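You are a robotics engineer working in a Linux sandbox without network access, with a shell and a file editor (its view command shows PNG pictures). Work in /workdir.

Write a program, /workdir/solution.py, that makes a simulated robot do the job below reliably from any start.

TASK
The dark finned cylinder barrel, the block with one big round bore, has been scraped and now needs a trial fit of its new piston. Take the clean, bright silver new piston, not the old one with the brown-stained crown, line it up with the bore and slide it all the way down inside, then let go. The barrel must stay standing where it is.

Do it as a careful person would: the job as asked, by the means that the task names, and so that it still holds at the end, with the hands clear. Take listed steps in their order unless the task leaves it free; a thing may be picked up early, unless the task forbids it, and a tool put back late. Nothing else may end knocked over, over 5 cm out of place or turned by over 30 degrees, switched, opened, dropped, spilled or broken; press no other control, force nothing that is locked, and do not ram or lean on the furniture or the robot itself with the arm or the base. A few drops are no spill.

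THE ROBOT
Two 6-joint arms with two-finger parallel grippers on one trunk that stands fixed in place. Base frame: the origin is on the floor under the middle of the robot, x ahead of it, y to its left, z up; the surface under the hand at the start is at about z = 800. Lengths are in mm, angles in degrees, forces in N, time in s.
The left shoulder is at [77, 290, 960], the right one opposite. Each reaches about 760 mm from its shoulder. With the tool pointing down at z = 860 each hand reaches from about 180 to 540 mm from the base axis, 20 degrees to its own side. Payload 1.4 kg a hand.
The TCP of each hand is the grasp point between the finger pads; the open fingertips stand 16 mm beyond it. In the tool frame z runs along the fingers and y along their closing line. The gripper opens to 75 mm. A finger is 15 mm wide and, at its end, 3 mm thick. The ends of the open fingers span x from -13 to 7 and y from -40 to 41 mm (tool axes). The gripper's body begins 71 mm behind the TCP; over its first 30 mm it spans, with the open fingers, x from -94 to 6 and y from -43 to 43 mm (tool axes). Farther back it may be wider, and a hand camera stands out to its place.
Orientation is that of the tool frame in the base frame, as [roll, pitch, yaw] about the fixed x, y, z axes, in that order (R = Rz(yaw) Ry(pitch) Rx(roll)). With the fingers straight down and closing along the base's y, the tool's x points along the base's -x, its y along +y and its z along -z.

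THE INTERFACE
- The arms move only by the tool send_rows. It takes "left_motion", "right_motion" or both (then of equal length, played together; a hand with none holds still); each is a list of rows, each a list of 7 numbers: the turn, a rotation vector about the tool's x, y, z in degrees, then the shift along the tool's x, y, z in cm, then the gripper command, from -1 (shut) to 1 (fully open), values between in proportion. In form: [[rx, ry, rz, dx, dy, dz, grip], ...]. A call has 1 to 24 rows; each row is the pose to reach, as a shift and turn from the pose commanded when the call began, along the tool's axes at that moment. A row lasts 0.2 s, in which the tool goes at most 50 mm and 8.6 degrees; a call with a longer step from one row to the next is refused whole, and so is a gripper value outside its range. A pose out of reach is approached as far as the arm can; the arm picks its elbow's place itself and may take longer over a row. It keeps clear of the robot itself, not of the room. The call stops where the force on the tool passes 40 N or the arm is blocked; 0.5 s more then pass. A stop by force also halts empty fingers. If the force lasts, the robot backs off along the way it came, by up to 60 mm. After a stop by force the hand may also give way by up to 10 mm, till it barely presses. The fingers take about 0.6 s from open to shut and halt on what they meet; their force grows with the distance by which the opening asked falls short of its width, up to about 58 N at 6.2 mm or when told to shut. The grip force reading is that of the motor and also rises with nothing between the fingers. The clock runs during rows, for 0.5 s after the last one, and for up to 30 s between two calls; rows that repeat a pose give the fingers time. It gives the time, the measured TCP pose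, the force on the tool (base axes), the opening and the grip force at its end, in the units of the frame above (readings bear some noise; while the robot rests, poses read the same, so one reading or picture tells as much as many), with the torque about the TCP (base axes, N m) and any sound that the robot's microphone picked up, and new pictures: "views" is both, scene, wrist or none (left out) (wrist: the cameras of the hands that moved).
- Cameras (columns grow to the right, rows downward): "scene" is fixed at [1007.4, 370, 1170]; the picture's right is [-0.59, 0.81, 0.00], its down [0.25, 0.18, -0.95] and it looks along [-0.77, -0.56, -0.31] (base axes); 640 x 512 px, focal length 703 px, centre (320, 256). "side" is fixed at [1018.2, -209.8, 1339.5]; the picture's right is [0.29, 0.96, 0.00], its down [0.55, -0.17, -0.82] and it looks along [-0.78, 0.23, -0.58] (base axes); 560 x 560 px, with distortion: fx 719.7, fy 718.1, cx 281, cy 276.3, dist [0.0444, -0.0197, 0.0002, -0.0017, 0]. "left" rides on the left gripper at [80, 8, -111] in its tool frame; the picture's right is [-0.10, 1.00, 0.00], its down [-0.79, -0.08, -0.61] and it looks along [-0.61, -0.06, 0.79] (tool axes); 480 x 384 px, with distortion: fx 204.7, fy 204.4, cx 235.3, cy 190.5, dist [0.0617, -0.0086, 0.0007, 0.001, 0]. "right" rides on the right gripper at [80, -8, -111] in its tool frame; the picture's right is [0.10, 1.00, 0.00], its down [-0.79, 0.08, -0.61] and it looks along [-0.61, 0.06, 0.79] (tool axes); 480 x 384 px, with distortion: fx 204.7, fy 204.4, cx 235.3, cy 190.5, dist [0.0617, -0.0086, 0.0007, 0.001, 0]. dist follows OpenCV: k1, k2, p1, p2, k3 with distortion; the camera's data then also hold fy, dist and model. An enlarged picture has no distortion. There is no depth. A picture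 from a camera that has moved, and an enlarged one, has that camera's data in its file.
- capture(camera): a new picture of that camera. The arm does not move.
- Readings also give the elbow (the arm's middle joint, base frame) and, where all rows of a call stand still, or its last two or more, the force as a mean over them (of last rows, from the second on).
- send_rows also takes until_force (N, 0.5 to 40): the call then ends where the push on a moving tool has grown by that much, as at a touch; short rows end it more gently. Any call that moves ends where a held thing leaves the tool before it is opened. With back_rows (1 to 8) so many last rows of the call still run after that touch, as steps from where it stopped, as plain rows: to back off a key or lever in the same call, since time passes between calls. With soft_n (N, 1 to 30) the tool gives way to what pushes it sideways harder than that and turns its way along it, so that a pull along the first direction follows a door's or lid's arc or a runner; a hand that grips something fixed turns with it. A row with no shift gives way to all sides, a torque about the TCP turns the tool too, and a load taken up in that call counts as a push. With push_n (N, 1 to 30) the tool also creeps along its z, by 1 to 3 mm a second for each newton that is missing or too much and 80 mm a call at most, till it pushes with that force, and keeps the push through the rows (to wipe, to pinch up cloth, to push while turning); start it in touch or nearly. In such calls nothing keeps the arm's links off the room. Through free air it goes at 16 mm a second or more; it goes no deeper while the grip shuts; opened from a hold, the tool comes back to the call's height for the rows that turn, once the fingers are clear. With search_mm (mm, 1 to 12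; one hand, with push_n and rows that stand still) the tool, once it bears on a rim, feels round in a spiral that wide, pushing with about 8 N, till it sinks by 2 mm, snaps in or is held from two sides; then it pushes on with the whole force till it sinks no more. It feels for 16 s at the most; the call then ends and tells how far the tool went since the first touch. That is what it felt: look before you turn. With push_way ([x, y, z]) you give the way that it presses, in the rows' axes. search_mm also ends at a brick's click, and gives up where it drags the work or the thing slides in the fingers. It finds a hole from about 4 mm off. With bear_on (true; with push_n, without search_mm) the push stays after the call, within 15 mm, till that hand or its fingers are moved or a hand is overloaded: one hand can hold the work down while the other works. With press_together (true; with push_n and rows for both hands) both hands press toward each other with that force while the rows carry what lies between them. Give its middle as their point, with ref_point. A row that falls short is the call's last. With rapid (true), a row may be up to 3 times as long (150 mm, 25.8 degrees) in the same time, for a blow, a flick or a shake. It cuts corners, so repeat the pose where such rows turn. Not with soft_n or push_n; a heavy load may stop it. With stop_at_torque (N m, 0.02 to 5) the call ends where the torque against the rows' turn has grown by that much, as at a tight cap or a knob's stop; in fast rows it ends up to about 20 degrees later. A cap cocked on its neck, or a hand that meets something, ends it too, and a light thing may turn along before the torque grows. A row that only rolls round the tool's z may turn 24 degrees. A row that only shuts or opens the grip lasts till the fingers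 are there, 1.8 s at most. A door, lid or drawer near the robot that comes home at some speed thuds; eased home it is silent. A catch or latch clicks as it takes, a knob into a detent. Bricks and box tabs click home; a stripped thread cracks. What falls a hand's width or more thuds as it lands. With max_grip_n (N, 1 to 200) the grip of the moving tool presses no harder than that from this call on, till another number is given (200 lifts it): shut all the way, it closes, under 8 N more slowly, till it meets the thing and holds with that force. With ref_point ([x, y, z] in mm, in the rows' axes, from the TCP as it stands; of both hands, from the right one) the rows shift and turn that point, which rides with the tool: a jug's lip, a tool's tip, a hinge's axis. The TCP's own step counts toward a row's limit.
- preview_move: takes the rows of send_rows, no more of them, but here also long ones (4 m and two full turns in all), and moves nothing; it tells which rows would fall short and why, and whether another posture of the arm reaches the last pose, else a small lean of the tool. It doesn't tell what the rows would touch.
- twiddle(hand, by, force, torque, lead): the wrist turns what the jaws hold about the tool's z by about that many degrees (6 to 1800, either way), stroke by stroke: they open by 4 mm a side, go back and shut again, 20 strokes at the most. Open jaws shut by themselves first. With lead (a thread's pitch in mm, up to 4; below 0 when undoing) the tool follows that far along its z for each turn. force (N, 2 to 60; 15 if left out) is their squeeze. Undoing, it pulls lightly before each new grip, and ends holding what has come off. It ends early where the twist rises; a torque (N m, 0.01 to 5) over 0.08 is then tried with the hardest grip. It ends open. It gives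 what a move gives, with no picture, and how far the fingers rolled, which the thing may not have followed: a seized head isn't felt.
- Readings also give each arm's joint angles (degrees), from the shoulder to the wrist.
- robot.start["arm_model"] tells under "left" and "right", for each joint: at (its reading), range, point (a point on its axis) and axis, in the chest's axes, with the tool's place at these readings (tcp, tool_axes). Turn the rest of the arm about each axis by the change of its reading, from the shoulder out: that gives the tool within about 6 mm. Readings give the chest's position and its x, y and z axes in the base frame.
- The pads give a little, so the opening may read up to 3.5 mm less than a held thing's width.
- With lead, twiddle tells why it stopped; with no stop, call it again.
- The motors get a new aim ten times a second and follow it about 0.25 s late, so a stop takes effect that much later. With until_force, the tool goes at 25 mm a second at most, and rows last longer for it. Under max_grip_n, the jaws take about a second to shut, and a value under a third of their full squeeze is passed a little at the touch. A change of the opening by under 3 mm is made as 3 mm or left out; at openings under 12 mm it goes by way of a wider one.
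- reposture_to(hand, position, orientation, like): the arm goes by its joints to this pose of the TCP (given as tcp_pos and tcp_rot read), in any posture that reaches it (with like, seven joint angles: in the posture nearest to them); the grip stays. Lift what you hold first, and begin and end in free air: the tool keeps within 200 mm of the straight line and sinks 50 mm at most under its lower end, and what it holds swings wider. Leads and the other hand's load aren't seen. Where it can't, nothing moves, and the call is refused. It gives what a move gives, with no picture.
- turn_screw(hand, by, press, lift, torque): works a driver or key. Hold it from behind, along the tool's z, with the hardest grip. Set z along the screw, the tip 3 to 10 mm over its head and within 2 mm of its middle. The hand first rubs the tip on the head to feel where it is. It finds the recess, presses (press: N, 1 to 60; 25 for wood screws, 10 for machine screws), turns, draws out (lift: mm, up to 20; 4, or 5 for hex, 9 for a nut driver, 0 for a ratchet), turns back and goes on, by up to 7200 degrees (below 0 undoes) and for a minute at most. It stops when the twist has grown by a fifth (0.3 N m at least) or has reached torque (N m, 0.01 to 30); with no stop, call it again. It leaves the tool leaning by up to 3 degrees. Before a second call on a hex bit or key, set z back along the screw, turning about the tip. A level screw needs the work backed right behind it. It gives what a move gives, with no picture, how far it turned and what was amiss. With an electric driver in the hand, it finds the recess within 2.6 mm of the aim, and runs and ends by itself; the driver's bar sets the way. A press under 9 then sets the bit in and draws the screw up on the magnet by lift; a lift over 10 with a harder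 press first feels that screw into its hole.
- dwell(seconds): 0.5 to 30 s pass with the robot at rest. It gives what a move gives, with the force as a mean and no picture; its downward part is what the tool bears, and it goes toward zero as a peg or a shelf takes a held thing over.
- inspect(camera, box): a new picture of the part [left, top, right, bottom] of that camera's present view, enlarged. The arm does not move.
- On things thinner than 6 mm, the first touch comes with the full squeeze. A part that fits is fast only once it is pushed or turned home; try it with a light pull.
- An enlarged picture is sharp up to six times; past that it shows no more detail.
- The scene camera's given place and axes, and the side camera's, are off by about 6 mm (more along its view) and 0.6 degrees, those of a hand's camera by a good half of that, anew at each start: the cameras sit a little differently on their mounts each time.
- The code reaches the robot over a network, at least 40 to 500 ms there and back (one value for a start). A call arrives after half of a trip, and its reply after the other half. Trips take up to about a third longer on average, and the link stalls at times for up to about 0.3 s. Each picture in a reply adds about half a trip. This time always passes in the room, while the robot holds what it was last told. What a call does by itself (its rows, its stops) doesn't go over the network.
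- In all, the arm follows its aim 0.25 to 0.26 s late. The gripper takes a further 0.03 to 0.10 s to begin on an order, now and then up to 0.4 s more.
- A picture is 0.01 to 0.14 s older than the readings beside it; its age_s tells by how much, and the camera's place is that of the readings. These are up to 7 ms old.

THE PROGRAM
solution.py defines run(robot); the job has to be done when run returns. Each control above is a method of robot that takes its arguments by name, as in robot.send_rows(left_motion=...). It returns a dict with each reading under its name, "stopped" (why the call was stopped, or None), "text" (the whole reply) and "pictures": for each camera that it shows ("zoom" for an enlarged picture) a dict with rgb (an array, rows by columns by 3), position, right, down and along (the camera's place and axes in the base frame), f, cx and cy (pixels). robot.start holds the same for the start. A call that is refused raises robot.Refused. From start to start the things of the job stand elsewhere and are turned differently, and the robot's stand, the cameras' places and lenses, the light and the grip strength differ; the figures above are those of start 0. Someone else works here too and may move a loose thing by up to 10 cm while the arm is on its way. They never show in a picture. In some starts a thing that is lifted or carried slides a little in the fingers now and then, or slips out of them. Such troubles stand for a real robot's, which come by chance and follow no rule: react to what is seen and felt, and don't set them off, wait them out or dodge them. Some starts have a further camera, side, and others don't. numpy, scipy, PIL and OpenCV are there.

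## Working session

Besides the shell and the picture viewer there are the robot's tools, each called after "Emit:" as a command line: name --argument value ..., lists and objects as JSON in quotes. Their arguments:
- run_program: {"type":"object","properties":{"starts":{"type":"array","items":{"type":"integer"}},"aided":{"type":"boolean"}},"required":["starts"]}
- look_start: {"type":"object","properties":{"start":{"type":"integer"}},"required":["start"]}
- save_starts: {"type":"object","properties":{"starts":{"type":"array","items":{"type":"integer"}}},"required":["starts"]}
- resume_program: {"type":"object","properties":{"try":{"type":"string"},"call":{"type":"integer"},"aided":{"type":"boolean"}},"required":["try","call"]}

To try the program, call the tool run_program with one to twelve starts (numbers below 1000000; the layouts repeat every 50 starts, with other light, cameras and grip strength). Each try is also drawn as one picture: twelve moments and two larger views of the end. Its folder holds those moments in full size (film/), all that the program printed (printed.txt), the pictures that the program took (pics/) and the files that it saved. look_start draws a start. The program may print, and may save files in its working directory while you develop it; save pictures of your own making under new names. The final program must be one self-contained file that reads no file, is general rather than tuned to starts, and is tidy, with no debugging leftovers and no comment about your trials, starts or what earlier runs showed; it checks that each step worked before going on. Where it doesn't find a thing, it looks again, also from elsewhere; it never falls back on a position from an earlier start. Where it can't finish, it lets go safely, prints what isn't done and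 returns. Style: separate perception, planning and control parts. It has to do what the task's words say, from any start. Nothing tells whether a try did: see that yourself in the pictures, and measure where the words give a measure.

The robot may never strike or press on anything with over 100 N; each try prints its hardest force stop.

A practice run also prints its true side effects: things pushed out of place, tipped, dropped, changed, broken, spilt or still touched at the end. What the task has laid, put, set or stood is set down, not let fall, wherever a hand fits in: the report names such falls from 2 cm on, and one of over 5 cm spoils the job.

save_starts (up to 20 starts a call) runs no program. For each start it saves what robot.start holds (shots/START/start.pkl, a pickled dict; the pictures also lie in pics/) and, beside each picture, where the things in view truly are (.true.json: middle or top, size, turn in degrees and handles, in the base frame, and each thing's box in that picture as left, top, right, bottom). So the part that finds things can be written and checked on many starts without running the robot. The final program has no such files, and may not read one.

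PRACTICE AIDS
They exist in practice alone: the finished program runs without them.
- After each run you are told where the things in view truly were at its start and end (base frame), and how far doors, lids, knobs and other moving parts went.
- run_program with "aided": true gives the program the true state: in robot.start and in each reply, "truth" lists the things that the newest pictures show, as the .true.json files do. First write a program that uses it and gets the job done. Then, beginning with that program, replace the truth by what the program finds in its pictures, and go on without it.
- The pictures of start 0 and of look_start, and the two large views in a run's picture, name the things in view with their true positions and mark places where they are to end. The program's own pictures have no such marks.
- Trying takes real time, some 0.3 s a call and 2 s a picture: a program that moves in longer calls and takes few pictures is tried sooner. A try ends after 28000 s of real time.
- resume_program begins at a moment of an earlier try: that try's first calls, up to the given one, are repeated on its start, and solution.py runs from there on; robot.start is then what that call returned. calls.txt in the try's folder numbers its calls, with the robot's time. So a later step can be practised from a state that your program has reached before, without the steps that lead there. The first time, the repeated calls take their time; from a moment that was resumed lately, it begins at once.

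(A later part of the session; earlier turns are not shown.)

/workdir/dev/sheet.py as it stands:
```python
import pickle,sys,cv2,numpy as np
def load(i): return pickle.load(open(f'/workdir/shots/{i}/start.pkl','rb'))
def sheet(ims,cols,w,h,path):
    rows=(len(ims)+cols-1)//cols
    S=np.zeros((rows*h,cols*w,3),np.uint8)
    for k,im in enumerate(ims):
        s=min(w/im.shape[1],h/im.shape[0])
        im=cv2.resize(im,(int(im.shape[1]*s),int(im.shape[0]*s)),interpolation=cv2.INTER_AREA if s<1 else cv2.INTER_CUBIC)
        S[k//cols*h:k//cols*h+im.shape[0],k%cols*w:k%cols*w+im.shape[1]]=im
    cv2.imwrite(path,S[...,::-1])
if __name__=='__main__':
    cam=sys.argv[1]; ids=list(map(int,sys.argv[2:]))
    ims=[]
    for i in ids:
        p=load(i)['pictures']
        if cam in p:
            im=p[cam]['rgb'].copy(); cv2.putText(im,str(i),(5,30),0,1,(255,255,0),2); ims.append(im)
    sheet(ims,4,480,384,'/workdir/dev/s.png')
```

View /workdir/dev/s.png

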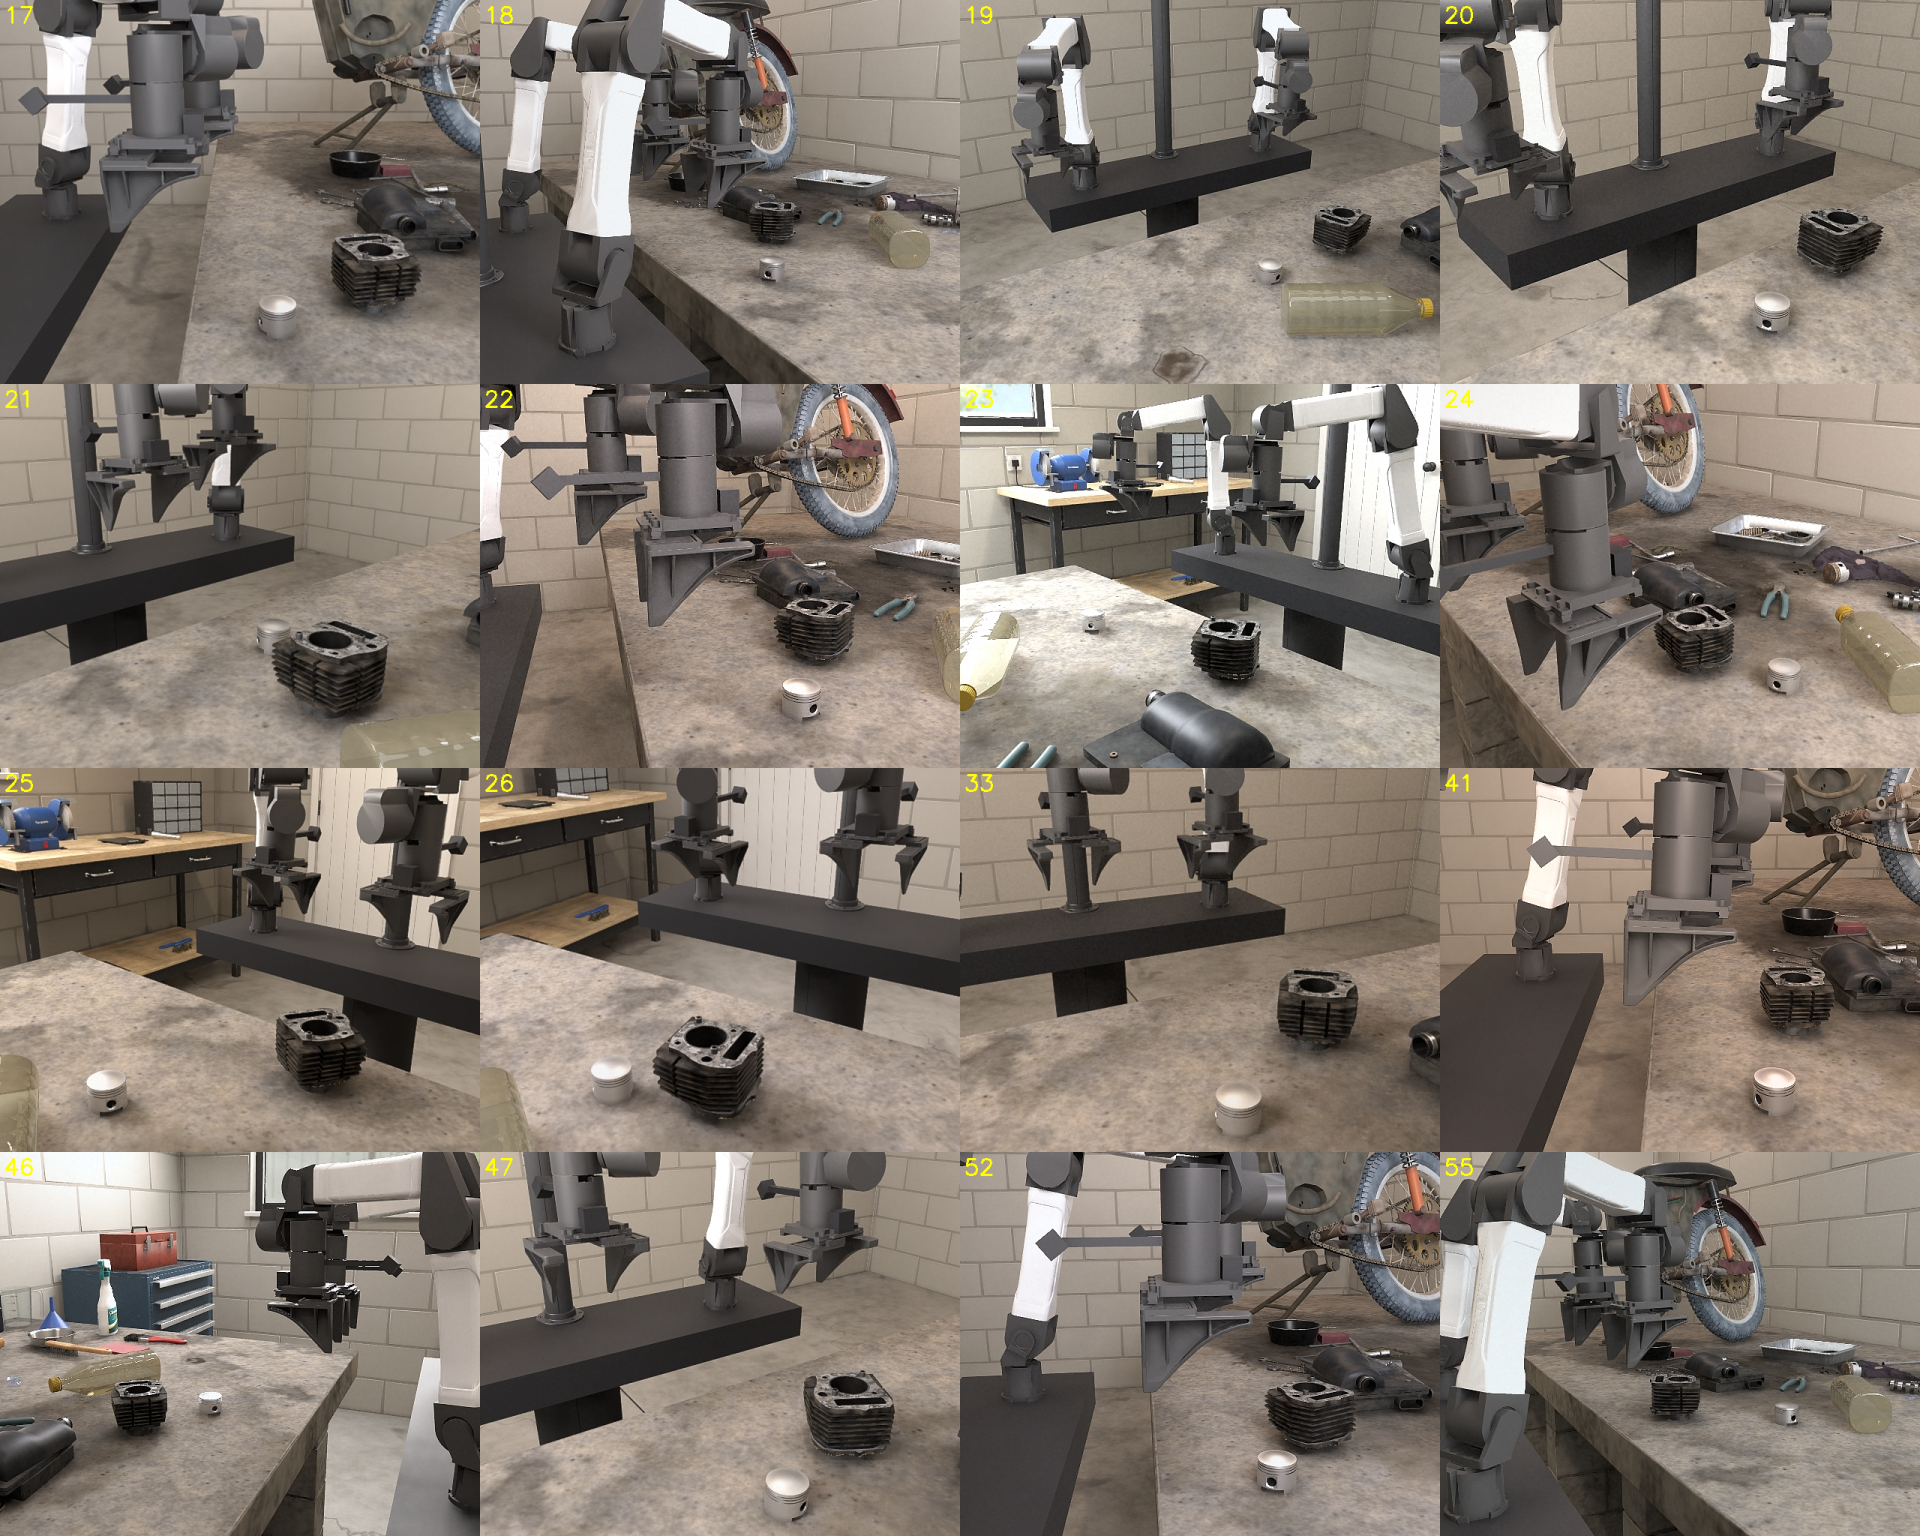

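```bash
cd /workdir; cat > dev/kin.py <<'E'
import numpy as np, pickle
from scipy.spatial.transform import Rotation as Rot
from scipy.optimize import least_squares
s=pickle.load(open('/workdir/shots/0/start.pkl','rb'))
def fk(m,q):
    R=np.eye(3); t=np.zeros(3)
    for a,p,q0,qi in zip(m['axis'],m['point'],m['at'],q):
        a=np.array(a,float);p=np.array(p)
        if not a.any(): continue
        r=Rot.from_rotvec(a/np.linalg.norm(a)*np.radians(qi-q0)).as_matrix()
        t=t+R@(p-r@p); R=R@r
    return R@np.array(m['tcp'])+t+[0,0,960], R@np.array(m['tool_axes']).T
def tool(az,tilt):
    a,t=np.radians([az,tilt]); u=np.array([np.cos(a),np.sin(a),0]); k=np.array([0,0,1.])
    z=np.sin(t)*u-np.cos(t)*k; y=np.cross(k,u); return np.column_stack([np.cross(y,z),y,z])
def ik(m,p,R):
    idx=[0,1,3,4,5,6]; rng=np.array(m['range'])[idx]
    def f(x):
        q=np.zeros(7);q[idx]=x;pp,RR=fk(m,q)
        return np.r_[pp-p,300*Rot.from_matrix(RR@R.T).as_rotvec()]
    r=least_squares(f,np.array(m['at'])[idx],bounds=(rng[:,0],rng[:,1]))
    return r.x,np.linalg.norm(r.fun)
if __name__=='__main__':
    m=s['arm_model']['right']
    for z in (838,930,960):
      for tilt in (0,15,30,40,45,50,55,60,65,70):
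        ok=[r for r in range(300,800,5) if (lambda x:x[1]<0.5 and x[0][2]>12)(ik(m,np.array([60+r,-300,z]),tool(0,tilt)))]
        print(z,tilt,ok[0],ok[-1],'cam dz',round(111*np.cos(np.radians(tilt))-80*np.sin(np.radians(tilt))), ik(m,np.array([60+ok[-1],-300,z]),tool(0,tilt))[0].round())
E
python3 dev/kin.py
```

```text
838 0 300 475 cam dz 111 [ 0. 70. 27. 83. 90. -0.]
838 15 300 540 cam dz 87 [ 0. 72. 22. 71. 90. -0.]
838 30 300 605 cam dz 56 [ 0. 73. 23. 54. 90. -0.]
838 40 300 645 cam dz 34 [ 0. 73. 28. 39. 90. -0.]
838 45 300 665 cam dz 22 [ 0. 74. 28. 33. 90. -0.]
838 50 300 685 cam dz 10 [ 0. 77. 25. 28. 90. -0.]
838 55 300 705 cam dz -2 [ 0. 83. 17. 26. 90. -0.]
838 60 300 720 cam dz -14 [ 0. 82. 21. 17. 90. -0.]
838 65 305 735 cam dz -26 [ 0. 88. 14. 13. 90. -0.]
838 70 320 745 cam dz -37 [ 0. 85. 24.  1. 90. -0.]
930 0 300 430 cam dz 111 [ 0. 51. 42. 87. 90. -0.]
930 15 300 510 cam dz 87 [ 0. 66. 14. 86. 90. -0.]
930 30 300 575 cam dz 56 [ 0. 61. 25. 63. 90. -0.]
930 40 300 620 cam dz 34 [ 0. 63. 27. 50. 90. -0.]
930 45 300 645 cam dz 22 [ 0. 68. 20. 47. 90. -0.]
930 50 300 665 cam dz 10 [ 0. 67. 24. 39. 90. -0.]
930 55 300 685 cam dz -2 [ 0. 69. 24. 32. 90. -0.]
930 60 300 705 cam dz -14 [ 0. 72. 21. 27. 90. -0.]
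930 65 300 720 cam dz -26 [ 0. 71. 26. 17. 90. -0.]
930 70 300 735 cam dz -37 [ 0. 73. 27. 10. 90. -0.]
960 0 300 405 cam dz 111 [ 0. 43. 49. 87. 90. -0.]
960 15 300 495 cam dz 87 [ 0. 61. 16. 88. 90. -0.]
960 30 300 560 cam dz 56 [ 0. 57. 27. 66. 90. -0.]
960 40 300 610 cam dz 34 [ 0. 62. 21. 57. 90. -0.]
960 45 300 630 cam dz 22 [ 0. 60. 28. 47. 90. -0.]
960 50 300 655 cam dz 10 [ 0. 65. 22. 43. 90. -0.]
960 55 300 675 cam dz -2 [ 0. 65. 25. 35. 90. -0.]
960 60 300 695 cam dz -14 [ 0. 67. 25. 29. 90. -0.]
960 65 300 715 cam dz -26 [ 0. 71. 19. 24. 90. -0.]
960 70 300 730 cam dz -37 [ 0. 71. 24. 15. 90. -0.]
```

```bash
cd /workdir; cat > dev/base.py <<'E'
import numpy as np, cv2, pickle, json
from scipy.spatial.transform import Rotation as Rot
UP=np.array([0,0,1.])
BASE={'left':np.array([60,300.]),'right':np.array([60,-300.])}
def tool(az,tilt):
    a,t=np.radians([az,tilt]); u=np.array([np.cos(a),np.sin(a),0])
    z=np.sin(t)*u-np.cos(t)*UP; y=np.cross(UP,u); return np.column_stack([np.cross(y,z),y,z])
def azim(hand,p):
    d=np.array(p[:2])-BASE[hand]; return np.degrees(np.arctan2(d[1],d[0]))
def project(pic,P):
    P=np.atleast_2d(P)-pic['position']
    x,y,z=P@pic['right'],P@pic['down'],P@pic['along']
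    x,y=x/z,y/z
    if 'dist' in pic:
        k1,k2,p1,p2,k3=pic['dist']; r=x*x+y*y; g=1+k1*r+k2*r*r+k3*r**3
        x,y=x*g+2*p1*x*y+p2*(r+2*x*x),y*g+p1*(r+2*y*y)+2*p2*x*y
    return np.column_stack([pic['f']*x+pic['cx'],pic.get('fy',pic['f'])*y+pic['cy']])
class Arm:
    def __init__(s,robot,hand):
        s.robot=robot;s.hand=hand;s.read(robot.start);s.grip=1 if s.opening>60 else -1
        s.cp=s.p.copy(); s.cR=s.R.copy()
    def read(s,r):
        h=s.hand;s.r=r
        s.p=np.array(r[h+'_tcp_pos']);s.R=Rot.from_euler('xyz',r[h+'_tcp_rot'],degrees=True).as_matrix()
        s.opening=r[h+'_opening']; s.F=np.array(r[h+'_contact_force'])
    def send(s,dp,dr,step=40,grip=None,hold=0,**kw):
        if grip is not None: s.grip=grip
        n=int(max(1,np.ceil(np.linalg.norm(dp)/step),np.ceil(np.linalg.norm(dr)/7)))
        a=s.cR.T@dp; b=s.cR.T@dr
        rows=[[*(b*k/n),*(a*k/n/10),s.grip] for k in range(1,n+1)]
        rows+= [rows[-1]]*hold
        r=s.robot.send_rows(**{s.hand+'_motion':[[float(x) for x in w] for w in rows]},**kw)
        s.cp=s.cp+dp; s.cR=Rot.from_rotvec(dr,degrees=True).as_matrix()@s.cR
        s.read(r); return r
    def goto(s,p,R,**kw):
        r=s.send(np.array(p)-s.p,Rot.from_matrix(R@s.R.T).as_rotvec(degrees=True),**kw)
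        print(s.hand,'goto',np.round(p,1),'err',(s.p-p).round(1),Rot.from_matrix(s.R@R.T).as_rotvec(degrees=True).round(1),'F',s.F,r['stopped'],r['t'])
        return r
def zoom(robot,cam,pic,P,size):
    c=project(pic,P)[0]; d=np.linalg.norm(P-pic['position']); h=size/2*pic['f']/d
    H,W=pic['rgb'].shape[:2]
    box=[int(max(0,c[0]-h)),int(max(0,c[1]-h)),int(min(W,c[0]+h)),int(min(H,c[1]+h))]
    r=robot.inspect(camera=cam,box=box)
    z=r['pictures']['zoom']; print('zoom',cam,box,z['rgb'].shape,{k:v for k,v in z.items() if k!='rgb'})
    return z
def things(r):
    t=r['truth']; t=t['things'] if isinstance(t,dict) else t
    return t
def true_places(r):
    t=things(r)
    P=np.array([o['centre'] for o in t if o['name']=='new piston'][0],float); P[2]=839
    B=np.mean([o['centre'] for o in t if o['name']=='dowel pin'],0)
    return P,B
def tell(r):
    for o in things(r):
        if o['name'] in('new piston','cylinder barrel'): print('   truth',{k:v for k,v in o.items() if k in('name','centre','tilt','yaw','foot_top_z')})
E
cat > dev/e1.py <<'E'
def run(robot):
    s=robot.start
    print(s['truth'])
    P,B=true_places(s)
    for cam in('scene','side'):
        zoom(robot,cam,s['pictures'][cam],P-[0,0,20],90)
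        zoom(robot,cam,s['pictures'][cam],B-[0,0,30],170)
    A=Arm(robot,'right'); R=tool(azim('right',P),45)
    r=A.goto(P-R[:,2]*70,R); print(r['text'])
    r=A.goto(P-R[:,2]*70,R,views='wrist')
    zoom(robot,'right',r['pictures']['right'],P-[0,0,20],110)
    r=A.goto(P,R,step=15)
    r=A.goto(P,R,views='both')
    zoom(robot,'right',r['pictures']['right'],P-[0,0,20],110)
    zoom(robot,'scene',s['pictures']['scene'],P,130)
    zoom(robot,'side',s['pictures']['side'],P,130)
    r=A.send(np.zeros(3),np.zeros(3),grip=-1,hold=3,max_grip_n=25,views='both'); print(r['text']); tell(r)
    r=A.goto(P+[0,0,110],R,step=25,views='both'); tell(r)
    R=tool(azim('right',B),45)
    r=A.goto(B+[0,0,55],R,step=25); 
    r=A.goto(B+[0,0,55],R,views='both'); tell(r); print(r['text'])
    zoom(robot,'right',r['pictures']['right'],B+[0,0,20],130)
    zoom(robot,'scene',s['pictures']['scene'],B+[0,0,20],130)
    zoom(robot,'side',s['pictures']['side'],B+[0,0,20],130)
E
cat dev/base.py dev/e1.py > solution.py
```

```text
(no output)
```

Emit:
run_program --starts '[0]' --aided true

```text
start 0: the program ran to its end; ended at 15 s after 19 calls; force stops 0; side effects: new piston is still touched; picture: runs/005_start0/film.png
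truly, at the start (base frame, mm): new piston middle [606.0, -123.0, 820.0], turned 175.0 degrees; dowel pin middle [505.0, 16.0, 888.0], turned 174.0 degrees; cylinder barrel middle [531.0, 28.0, 844.0], turned 174.0 degrees; dowel pin middle [563.0, 58.0, 888.0], turned 174.0 degrees; air filter box middle [684.0, 338.0, 843.0], turned -90.0 degrees
truly, at the end (base frame, mm): new piston middle [525.0, 46.0, 922.0], turned -170.0 degrees; dowel pin middle [505.0, 16.0, 888.0], turned 174.0 degrees; dowel pin middle [563.0, 58.0, 888.0], turned 174.0 degrees; cylinder barrel middle [531.0, 28.0, 844.0], turned 174.0 degrees; petrol bottle middle [782.0, -71.0, 843.0], turned 149.0 degrees; bottle cap middle [847.0, 38.0, 843.0], turned 149.0 degrees; air filter box middle [684.0, 338.0, 843.0], turned -90.0 degrees; pliers middle [870.0, 220.0, 808.0], turned 38.0 degrees; pressure plate middle [634.0, 445.0, 812.0], turned -90.0 degrees
[800.0, 840.0]}
   truth {'name': 'cylinder barrel', 'centre': [531.0, 28.0, 844.0], 'yaw': 174.0, 'tilt': 0, 'foot_top_z': [800.0, 888.0]}
right goto [ 606. -123.  949.] err [ -3.6  -1.4 -21.6] [-0.8  2.2  0.1] F [-2.8 -0.9 -4.5] None 11.5
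   truth {'name': 'new piston', 'centre': [597.0, -119.0, 907.0], 'yaw': 174.0, 'tilt': 3, 'foot_top_z': [885.0, 928.0]}
   truth {'name': 'cylinder barrel', 'centre': [531.0, 28.0, 844.0], 'yaw': 174.0, 'tilt': 0, 'foot_top_z': [800.0, 888.0]}
right goto [534.  37. 943.] err [ 2.2 -3.3 15.6] [ 1.  -1.1 -0.1] F [-9.8 -8.4 -3.8] None 14.0
right goto [534.  37. 943.] err [ 0.  -0.3  2. ] [0.1 0.  0.2] F [-0.3 -0.8  1.2] None 14.8
   truth {'name': 'new piston', 'centre': [525.0, 46.0, 922.0], 'yaw': -170.0, 'tilt': 5, 'foot_top_z': [899.0, 944.0]}
   truth {'name': 'cylinder barrel', 'centre': [531.0, 28.0, 844.0], 'yaw': 174.0, 'tilt': 0, 'foot_top_z': [800.0, 888.0]}
t: 14.8
left_tcp_pos: [313.1, 120.7, 996.2]
left_tcp_rot: [179.6, 0.6, 180.0]
left_contact_force: [0.7, -0.1, 0.1]
left_wrist_torque: [-0.01, 0.01, 0.03]
left_opening: 75.0
left_finger_force: 0.0
left_joint angles: [31.4, 16.4, 0.0, 82.0, 81.3, 90.6, 31.4]
left_elbow: [141.0, 250.9, 1212.8]
right_tcp_pos: [534.0, 36.7, 945.0]
right_tcp_rot: [179.9, 45.0, -144.5]
right_contact_force: [-0.3, -0.8, 1.2]
right_wrist_torque: [-0.04, 0.07, 0.03]
right_opening: 48.8
right_finger_force: 20.0
right_joint angles: [35.3, 40.3, 0.0, 67.0, 27.7, 89.8, -0.1]
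right_elbow: [216.1, -190.1, 1161.0]
right joints allow a turn about the tool's z of: [120.0, -120.0]
chest position: [-0.1, -0.1, 959.9]
chest axes: [[1.0, 0.0, 0.0], [0.0, 1.0, 0.0], [0.0, 0.0, 1.0]]
zoom right [150, 40, 330, 220] (384, 480, 3) {'position': array([429.2, -48.5, 967.4]), 'right': array([-0.6337,  0.7706, -0.0671]), 'down': array([0.057 , 0.1329, 0.9895]), 'along': array([ 0.7715,  0.6232, -0.1281]), 'f': 446.4, 'cx': 230.3, 'cy': 319.6, 'age_s': 0.02}
zoom scene [261, 261, 405, 405] (512, 640, 3) {'position': array([1007.4,  370. , 1170. ]), 'right': array([-0.5919,  0.806 ,  0.    ]), 'down': array([ 0.2499,  0.1835, -0.9507]), 'along': array([-0.7663, -0.5627, -0.3101]), 'f': 2500.8, 'cx': 273.8, 'cy': -17.8, 'age_s': 0.095}
zoom side [316, 253, 451, 388] (560, 560, 3) {'position': array([1018.2, -209.8, 1339.5]), 'right': array([0.2853, 0.9584, 0.    ]), 'down': array([ 0.5542, -0.165 , -0.8159]), 'along': array([-0.782 ,  0.2328, -0.5782]), 'f': 2981.4, 'cx': -144.2, 'cy': 96.5, 'age_s': 0.085}
```

```bash
cd /workdir; ls runs/005_start0 runs/005_start0/pics | tr '\n' ' '; cat runs/005_start0/calls.txt | cut -c1-200; grep -v '^zoom' runs/005_start0/printed.txt | cut -c1-400 | head -70
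```

```text
runs/005_start0: calls.txt film film.png pics printed.txt solution.py  runs/005_start0/pics: 000_left.json 000_left.png 000_right.json 000_right.png 000_scene.json 000_scene.png 000_side.json 000_side.png 001_zoom.json 001_zoom.png 002_zoom.json 002_zoom.png 003_zoom.json 003_zoom.png 004_zoom.json 004_zoom.png 006_right.json 006_right.png 007_zoom.json 007_zoom.png 010_right.json 010_right.png 010_scene.json 010_scene.png 011_zoom.json 011_zoom.png 012_zoom.json 012_zoom.png 013_zoom.json 013_zoom.png 014_right.json 014_right.png 014_scene.json 014_scene.png 015_right.json 015_right.png 015_scene.json 015_scene.png 017_right.json 017_right.png 017_scene.json 017_scene.png 018_zoom.json 018_zoom.png 019_zoom.json 019_zoom.png 020_zoom.json 020_zoom.png 1 0.2 s inspect
2 0.3 s inspect
3 0.5 s inspect
4 0.6 s inspect
5 3.0 s send_rows
6 3.8 s send_rows
7 4.0 s inspect
8 5.6 s send_rows
9 6.4 s send_rows
10 6.5 s inspect
11 6.7 s inspect
12 6.8 s inspect
13 9.8 s send_rows
14 11.5 s send_rows
15 14.0 s send_rows
16 14.8 s send_rows
17 15.0 s inspect
18 15.1 s inspect
19 15.2 s inspect
[{'name': 'new piston', 'centre': [606.0, -123.0, 820.0], 'size': [49.0, 49.0, 40.0], 'yaw': 175.0, 'tilt': 0, 'foot_top_z': [800.0, 839.0]}, {'name': 'dowel pin', 'centre': [505.0, 16.0, 888.0], 'size': [8.0, 8.0, 14.0], 'yaw': 174.0, 'tilt': 0, 'foot_top_z': [881.0, 895.0]}, {'name': 'cylinder barrel', 'centre': [531.0, 28.0, 844.0], 'size': [108.0, 111.0, 88.0], 'yaw': 174.0, 'tilt': 0, 'foot_t
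right goto [ 558.9 -138.3  888.5] err [0.5 1.5 5.8] [ 0.  -0.3 -0.1] F [-3.5  0.1  1.3] None 3.0
t: 3.0
left_tcp_pos: [313.1, 120.7, 996.1]
left_tcp_rot: [179.6, 0.6, 180.0]
left_contact_force: [0.1, -0.1, -0.6]
left_wrist_torque: [-0.03, 0.0, -0.01]
left_opening: 75.0
left_finger_force: 0.1
left_joint angles: [31.4, 16.4, 0.0, 82.0, 81.3, 90.6, 31.4]
left_elbow: [141.0, 250.9, 1212.8]
right_tcp_pos: [559.4, -136.8, 894.3]
right_tcp_rot: [-179.9, 45.3, -162.1]
right_contact_force: [-3.5, 0.1, 1.3]
right_wrist_torque: [-0.03, 0.05, -0.12]
right_opening: 75.0
right_finger_force: 0.1
right_joint angles: [18.2, 29.8, 0.0, 95.9, 8.9, 90.3, 0.2]
right_elbow: [204.1, -253.1, 1189.1]
right joints allow a turn about the tool's z of: [120.0, -120.0]
chest position: [-0.1, -0.1, 959.9]
chest axes: [[1.0, 0.0, 0.0], [0.0, 1.0, 0.0], [0.0, 0.0, 1.0]]
right goto [ 558.9 -138.3  888.5] err [-0.6 -0.   0.9] [ 0.1 -0.4 -0.1] F [-0.3  0.7  3.2] None 3.8
right goto [ 606. -123.  839.] err [-2.8  0.2 -4. ] [-0.   0.8  0.1] F [-9.  -4.   2.3] None 5.6
right goto [ 606. -123.  839.] err [ 0.4  0.  -1.9] [0.  0.3 0.1] F [-8.  -3.   0.7] None 6.4
t: 9.8
left_tcp_pos: [313.1, 120.7, 996.1]
left_tcp_rot: [179.6, 0.6, 180.0]
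left_contact_force: [-0.4, 0.9, -0.1]
left_mean force: [-0.05, 0.13, -0.18]
left_wrist_torque: [-0.01, -0.01, 0.02]
left_opening: 75.0
left_finger_force: 0.0
left_joint angles: [31.4, 16.4, 0.0, 82.0, 81.3, 90.6, 31.4]
left_elbow: [141.0, 250.9, 1212.8]
right_tcp_pos: [607.9, -123.5, 838.5]
right_tcp_rot: [-179.9, 45.1, -162.0]
right_contact_force: [-3.3, -0.8, 0.7]
right_mean force: [-4.14, -1.22, 0.25]
right_wrist_torque: [0.01, -0.06, -0.02]
right_opening: 49.0
right_finger_force: 22.6
right_joint angles: [17.9, 45.4, 0.0, 83.3, 6.3, 90.0, -0.1]
right_elbow: [257.9, -236.1, 1145.2]
right joints allow a turn about the tool's z of: [120.0, -120.0]
chest position: [-0.1, -0.1, 959.9]
chest axes: [[1.0, 0.0, 0.0], [0.0, 1.0, 0.0], [0.0, 0.0, 1.0]]
   truth {'name': 'new piston', 'centre': [604.0, -117.0, 820.0], 'yaw': 176.0, 'tilt': 0, 'foot_top_z': [800.0, 840.0]}
   truth {'name': 'cylinder barrel', 'centre': [531.0, 28.0, 844.0], 'yaw': 174.0, 'tilt': 0, 'foot_top_z': [800.0, 888.0]}
right goto [ 606. -123.  949.] err [ -3.6  -1.4 -21.6] [-0.8  2.2  0.1] F [-2.8 -0.9 -4.5] None 11.5
   truth {'name': 'new piston', 'centre': [597.0, -119.0, 907.0], 'yaw': 174.0, 'tilt': 3, 'foot_top_z': [885.0, 928.0]}
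   truth {'name': 'cylinder barrel', 'centre': [531.0, 28.0, 844.0], 'yaw': 174.0, 'tilt': 0, 'foot_top_z': [800.0, 888.0]}
right goto [534.  37. 943.] err [ 2.2 -3.3 15.6] [ 1.  -1.1 -0.1] F [-9.8 -8.4 -3.8] None 14.0
right goto [534.  37. 943.] err [ 0.  -0.3  2. ] [0.1 0.  0.2] F [-0.3 -0.8  1.2] None 14.8
   truth {'name': 'new piston', 'centre': [525.0, 46.0, 922.0], 'yaw': -170.0, 'tilt': 5, 'foot_top_z': [899.0, 944.0]}
   truth {'name': 'cylinder barrel', 'centre': [531.0, 28.0, 844.0], 'yaw': 174.0, 'tilt': 0, 'foot_top_z': [800.0, 888.0]}
t: 14.8
left_tcp_pos: [313.1, 120.7, 996.2]
left_tcp_rot: [179.6, 0.6, 180.0]
left_contact_force: [0.7, -0.1, 0.1]
left_wrist_torque: [-0.01, 0.01, 0.03]
left_opening: 75.0
left_finger_force: 0.0
left_joint angles: [31.4, 16.4, 0.0, 82.0, 81.3, 90.6, 31.4]
left_elbow: [141.0, 250.9, 1212.8]
right_tcp_pos: [534.0, 36.7, 945.0]
right_tcp_rot: [179.9, 45.0, -144.5]
right_contact_force: [-0.3, -0.8, 1.2]
right_wrist_torque: [-0.04, 0.07, 0.03]
right_opening: 48.8
```

View /workdir/runs/005_start0/film.png

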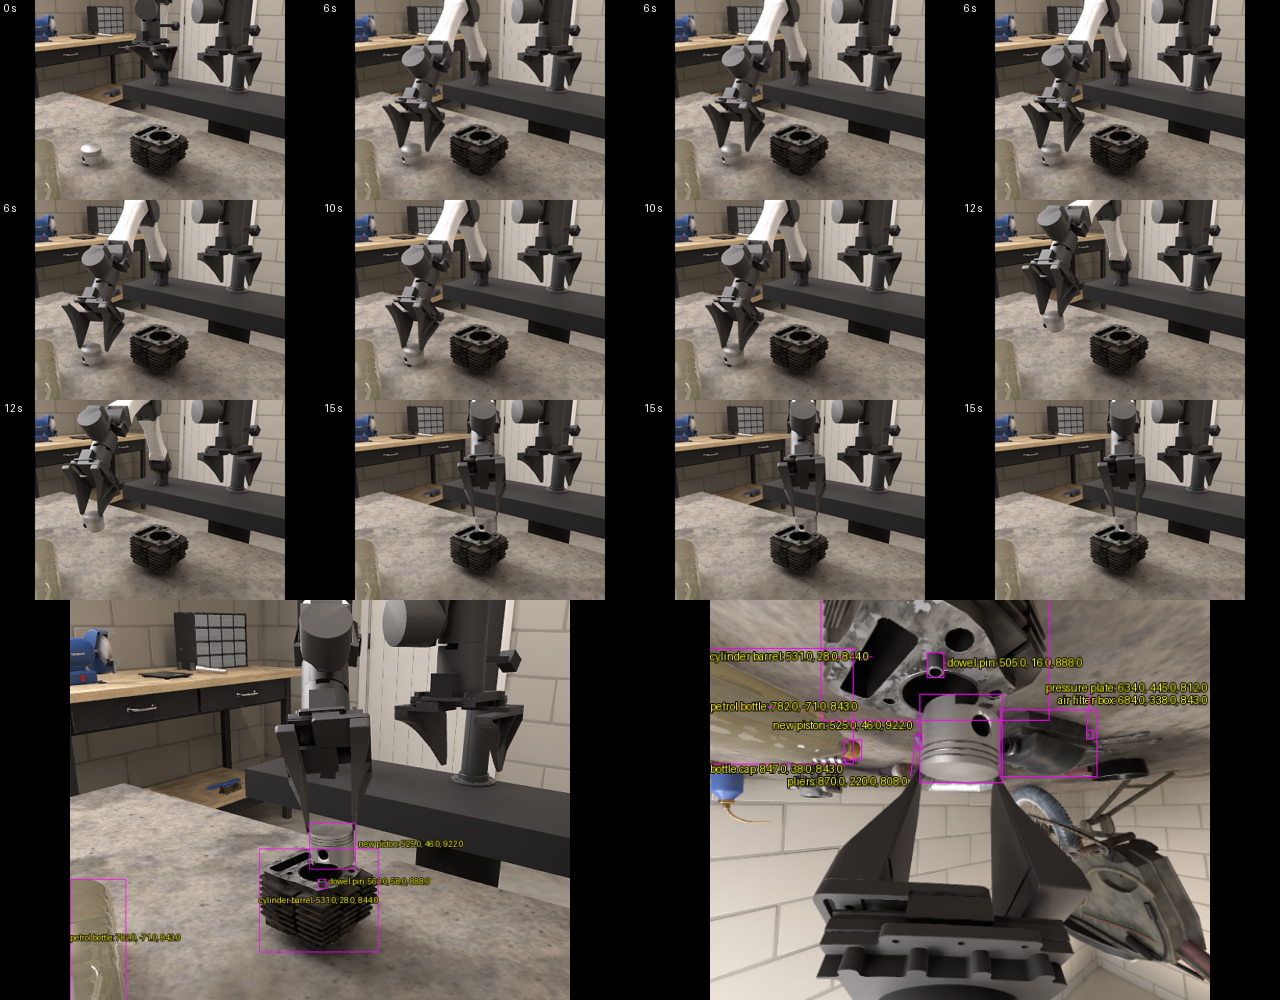

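```bash
cd /workdir; cat > dev/ms.py <<'E'
import sys,cv2
sys.path.insert(0,'/workdir/dev')
from sheet import sheet
cols=int(sys.argv[1]); w,h=map(int,sys.argv[2].split('x'))
ims=[]
for f in sys.argv[3:]:
    im=cv2.imread(f)[...,::-1].copy(); cv2.putText(im,'/'.join(f.split('/')[-3:]).replace('pics/','').replace('.png',''),(5,18),0,.5,(255,255,0),1); ims.append(im)
sheet(ims,cols,w,h,'/workdir/dev/s.png')
E
cd runs/005_start0/pics; python3 /workdir/dev/ms.py 3 600x500 00[1-4]_zoom.png 007_zoom.png 01[1-3]_zoom.png 018_zoom.png 019_zoom.png 020_zoom.png 010_right.png
```

```text
(no output)
```

View /workdir/dev/s.png

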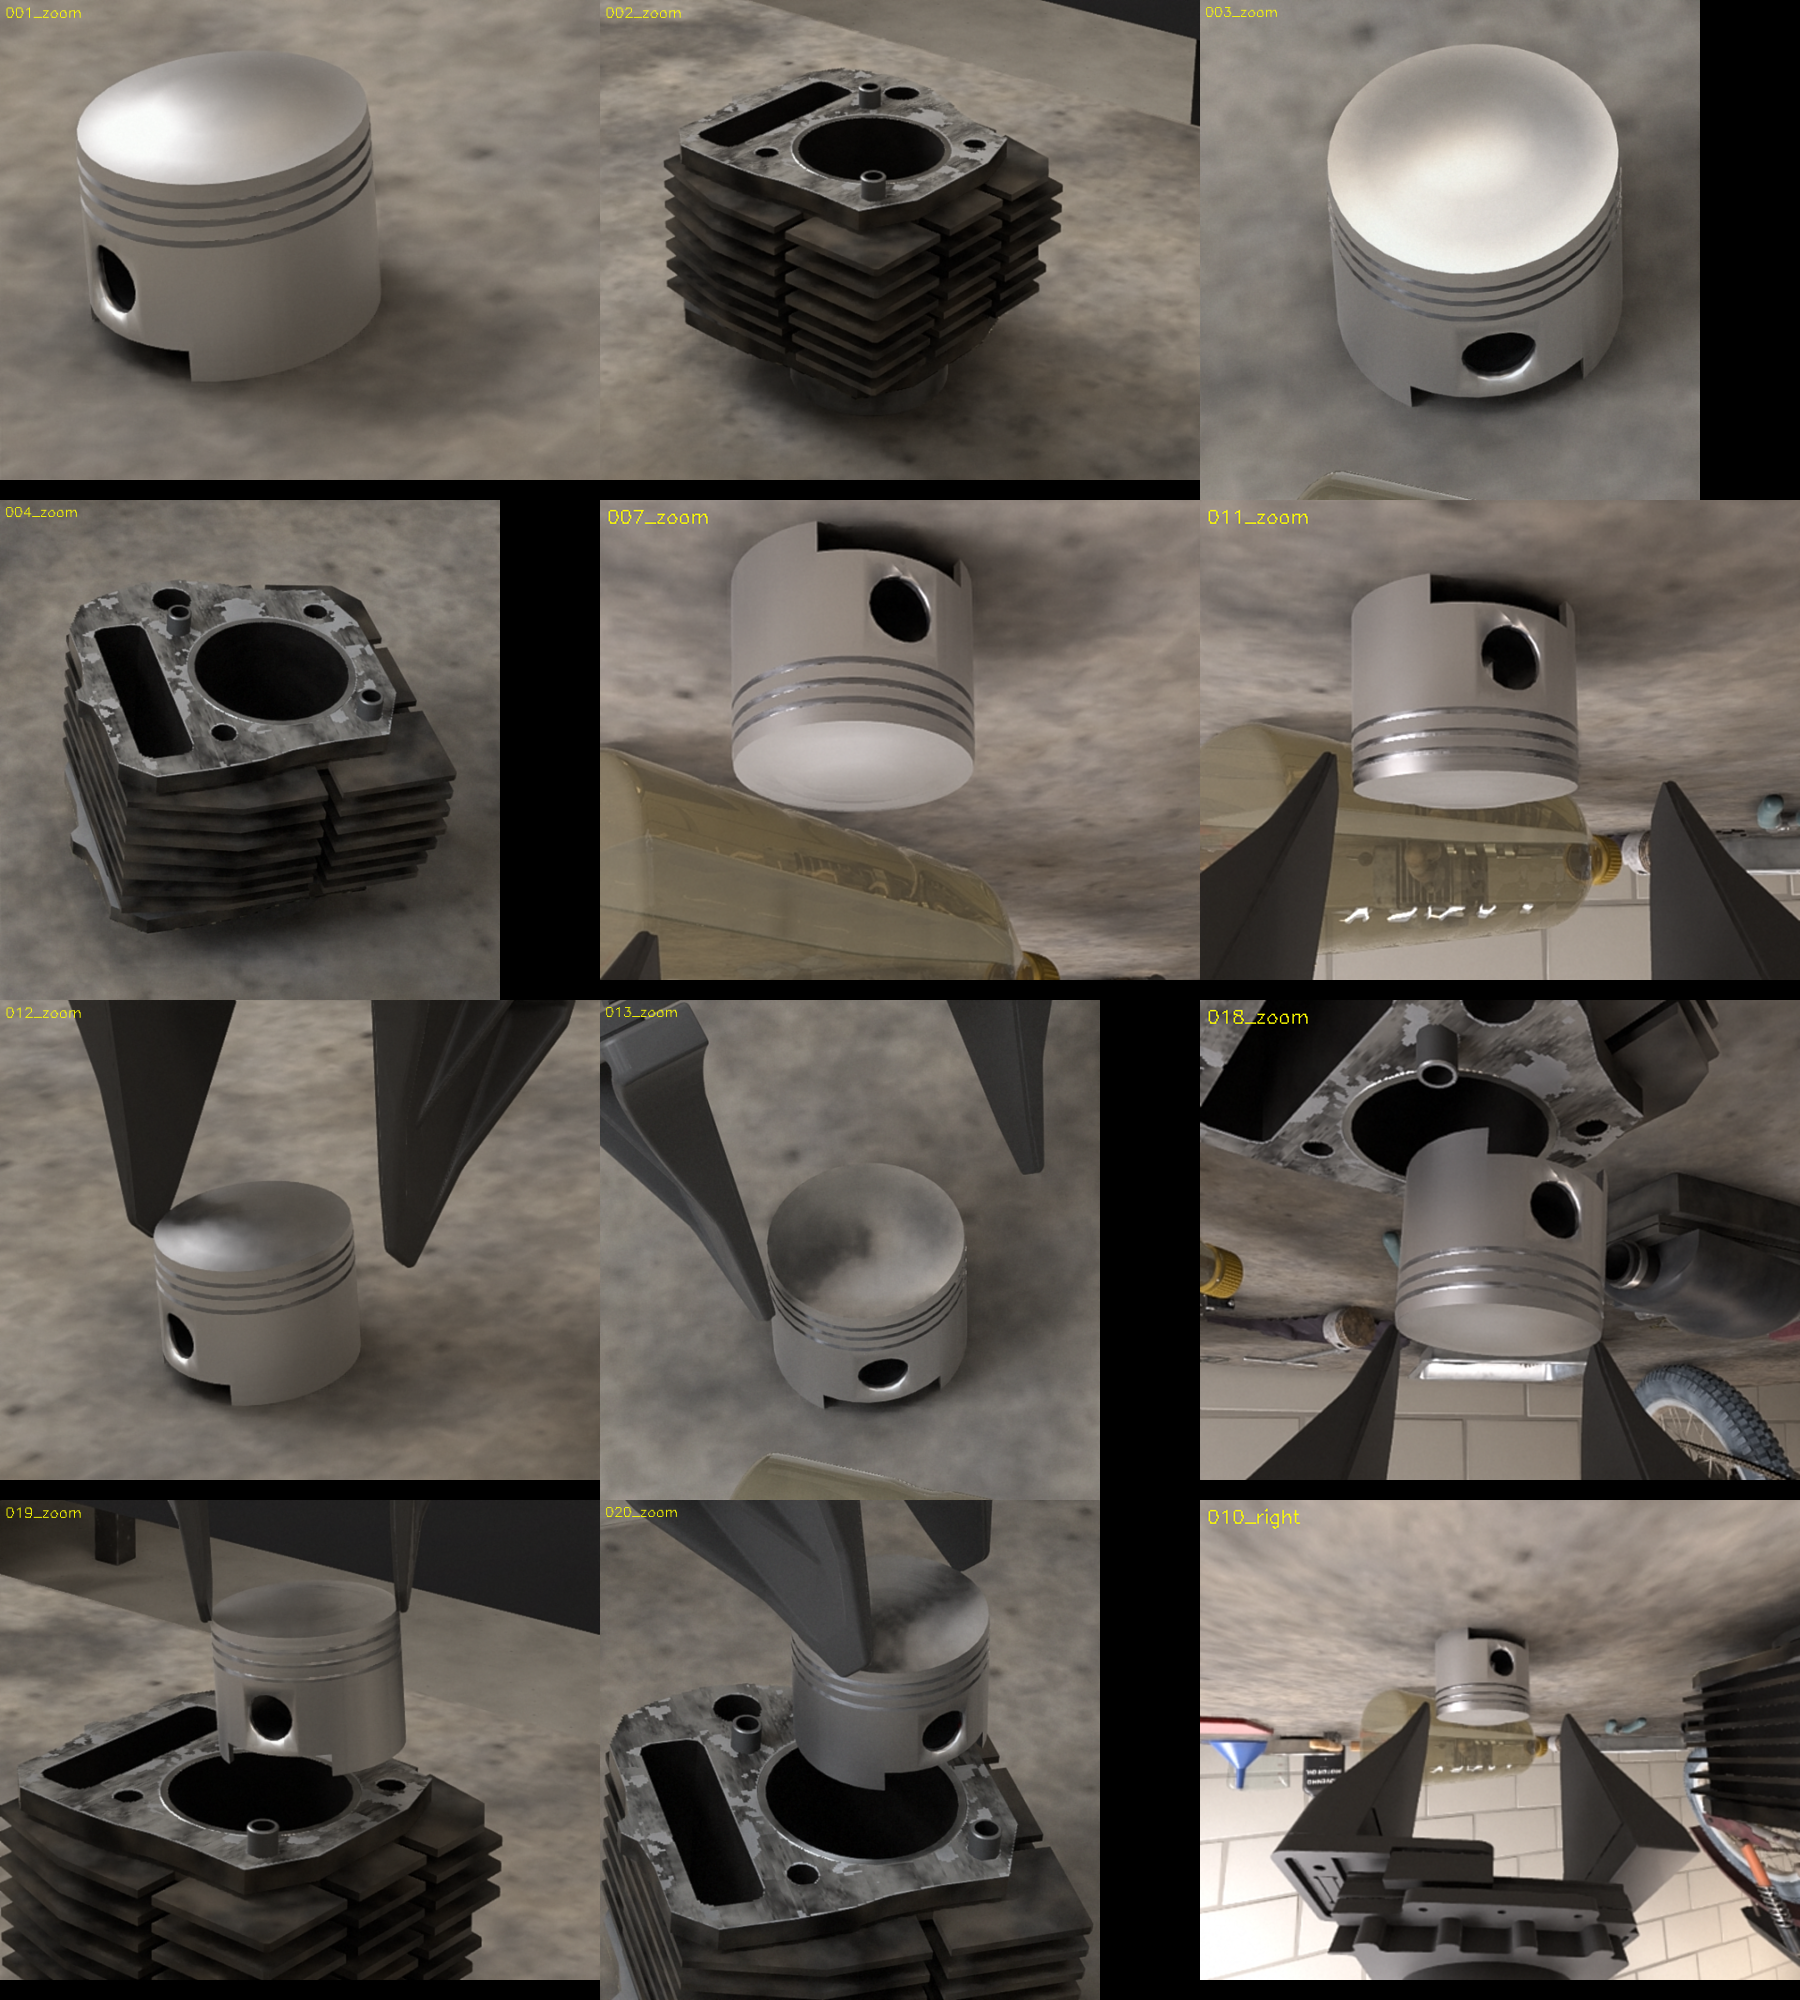

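```bash
cd /workdir; cat > dev/e2.py <<'E'
def run(robot):
    s=robot.start
    A=Arm(robot,'right'); A.grip=-1
    Z=np.zeros(3)
    A.send(np.array([0,0,20.]),Z)
    for k in range(3):
        r=robot.dwell(seconds=1);A.read(r);print('dwell',A.p,A.F)
    u=np.array([A.R[0,2],A.R[1,2],0]);u/=np.linalg.norm(u); v=np.cross(UP,u); M=np.array([u,v,UP])
    for name,d in(('u',u),('v',v),('z',UP)):
        p0=A.p.copy();R0=A.R.copy();tot=0
        for st in [2]*5+[-2]*10+[2]*5:
            A.send(d*st,Z);tot+=st
            print(name,tot,(M@(A.p-p0)).round(1),(M@Rot.from_matrix(A.R@R0.T).as_rotvec(degrees=True)).round(1),(M@A.F).round(1))
E
cat dev/base.py dev/e2.py > solution.py
```

```text
(no output)
```

Emit:
resume_program --try "runs/005_start0" --call 16 --aided true

```text
start 0: the program ran to its end; ended at 68 s after 64 calls; force stops 0; side effects: new piston is still touched; picture: runs/006_start0/film.png
truly, at the start (base frame, mm): new piston middle [606.0, -123.0, 820.0], turned 175.0 degrees; dowel pin middle [505.0, 16.0, 888.0], turned 174.0 degrees; cylinder barrel middle [531.0, 28.0, 844.0], turned 174.0 degrees; dowel pin middle [563.0, 58.0, 888.0], turned 174.0 degrees; air filter box middle [684.0, 338.0, 843.0], turned -90.0 degrees
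truly, at the end (base frame, mm): new piston middle [524.0, 47.0, 940.0], turned -170.0 degrees; dowel pin middle [505.0, 16.0, 888.0], turned 174.0 degrees; dowel pin middle [563.0, 58.0, 888.0], turned 174.0 degrees; cylinder barrel middle [531.0, 28.0, 844.0], turned 174.0 degrees; petrol bottle middle [782.0, -71.0, 843.0], turned 149.0 degrees; bottle cap middle [847.0, 38.0, 843.0], turned 149.0 degrees; air filter box middle [684.0, 338.0, 843.0], turned -90.0 degrees; pliers middle [870.0, 220.0, 808.0], turned 38.0 degrees; pressure plate middle [634.0, 445.0, 812.0], turned -90.0 degrees
1] [6.2 0.  0.4]
u -8 [-7.4  0.8 -6.8] [0.  1.1 0.1] [ 3.1 -1.5 -0.5]
u -6 [-6.4  0.8 -5.1] [0.  0.9 0.1] [-4.2  0.1 -4.2]
u -4 [-3.   0.9  0.9] [-0.  -0.   0.1] [-5.3 -0.2 -3. ]
u -2 [-1.4  0.9  4. ] [-0.  -0.3  0.1] [-6.3 -0.3 -2.1]
u 0 [1.3 0.9 4.9] [-0.  -0.4  0.1] [-11.6  -0.5  -4.2]
v 2 [-0.1  0.4  0.2] [-0.  -0.1 -0. ] [-5.  -0.6 -1.5]
v 4 [0.1 3.  0.1] [-0.1 -0.1  0.1] [-4.2 -0.9 -2.8]
v 6 [-0.2  4.7  0. ] [-0.1 -0.   0.1] [-8. -1. -3.]
v 8 [-0.3  7.1  0.2] [-0.1 -0.   0.1] [-6.6 -0.4 -2.4]
v 10 [-0.2  8.9  0.2] [-0.1 -0.1  0.1] [-6.7 -0.7 -2.6]
v 8 [-0.2  8.4  0.1] [-0.1 -0.1  0.1] [-3.1 -0.5 -1.8]
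v 6 [-0.1  7.4  0.1] [-0.1 -0.1  0. ] [-4.7 -0.8 -1.3]
v 4 [-0.1  6.4  0.2] [-0.1 -0.1 -0.1] [-3.6 -1.2 -1.9]
v 2 [-0.2  5.3 -0.1] [-0.1  0.  -0.2] [-5.6  0.6 -2.2]
v 0 [-0.2  3.7 -0.2] [ 0.   0.  -0.2] [-4.6  0.8 -0.7]
v -2 [-0.4  1.4  0.2] [ 0.  -0.  -0.3] [-5.1 -0.3 -2.9]
v -4 [ 0.  -1.   0.1] [ 0.  -0.  -0.3] [-5.9 -0.  -2.9]
v -6 [ 0.1 -2.3  0.1] [ 0.  -0.  -0.3] [-6.1  0.8 -1.4]
v -8 [ 0.2 -4.9  0.3] [ 0.  -0.  -0.4] [-2.4  1.2 -1.7]
v -10 [-0.1 -6.7  0. ] [ 0.  -0.  -0.4] [-2.6  0.4 -1.1]
v -8 [-0.  -6.4  0. ] [ 0.  -0.  -0.4] [-5.4  0.3 -2.3]
v -6 [ 0.1 -5.7 -0.1] [ 0.  -0.  -0.3] [-4.9  0.3 -1.6]
v -4 [ 0.3 -4.5  0.1] [ 0.   0.  -0.2] [-6.  -0.3 -1.3]
v -2 [ 0.2 -3.8  0. ] [ 0.   0.  -0.2] [-3.  -0.4 -0.8]
v 0 [ 0.  -1.9 -0.1] [-0.1  0.  -0.1] [-4.9 -0.4 -0.8]
z 2 [-0.1  1.1  0.1] [ 0.  -0.   0.1] [-2.6  0.5 -1.3]
z 4 [-0.   1.1  2.7] [-0.   0.1  0.1] [-6.9 -0.6 -2.6]
z 6 [-0.6  1.2  2.5] [-0.   0.2  0.1] [-5.1 -1.  -2.6]
z 8 [-0.2  1.3  5. ] [-0.   0.2  0.1] [-5.5 -1.  -3.5]
z 10 [-0.1  1.3  7.2] [-0.   0.1  0.1] [-4.  -0.4 -3. ]
z 8 [-0.2  1.3  7. ] [-0.   0.1  0.1] [-0.4 -0.8 -1.1]
z 6 [-0.5  1.2  6.3] [-0.   0.2  0.1] [ 2.3 -0.4  1.2]
z 4 [-1.   1.1  4.2] [-0.   0.3  0.1] [7.  0.4 2.4]
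z 2 [-1.1  1.7  2.9] [-0.   0.4  0.1] [-2.2  0.5 -0.7]
z 0 [-0.1  1.6  3.3] [ 0.  -0.   0.1] [ 1.5 -0.5  1.4]
z -2 [0.1 1.5 2. ] [ 0.  -0.   0.1] [ 0.5 -0.5  1.4]
z -4 [-0.3  1.5  1. ] [ 0.  -0.   0.1] [ 0.3 -0.2  0.3]
z -6 [ 0.   1.9 -1.4] [ 0.  -0.1  0.1] [1.2 0.3 1.6]
z -8 [-0.8  2.  -6.1] [-0.   0.1  0.1] [ 1.9 -0.6  1.3]
z -10 [-1.   2.1 -7.8] [-0.   0.1  0.1] [ 1.1 -0.4  0.6]
z -8 [-0.9  2.1 -7.9] [-0.   0.1  0.1] [-0.1 -0.   0.2]
z -6 [-0.8  2.2 -7.8] [-0.   0.1  0.1] [-3.1  0.4 -1.4]
z -4 [-1.1  2.2 -8. ] [-0.   0.3  0.1] [-6.  -1.3 -2.2]
z -2 [ 0.3  1.4 -3.3] [ 0.  -0.   0.1] [-11.6  -0.2  -3.2]
z 0 [ 0.7  2.2 -0.8] [ 0.  -0.   0.1] [-6.7 -0.1 -2. ]
```

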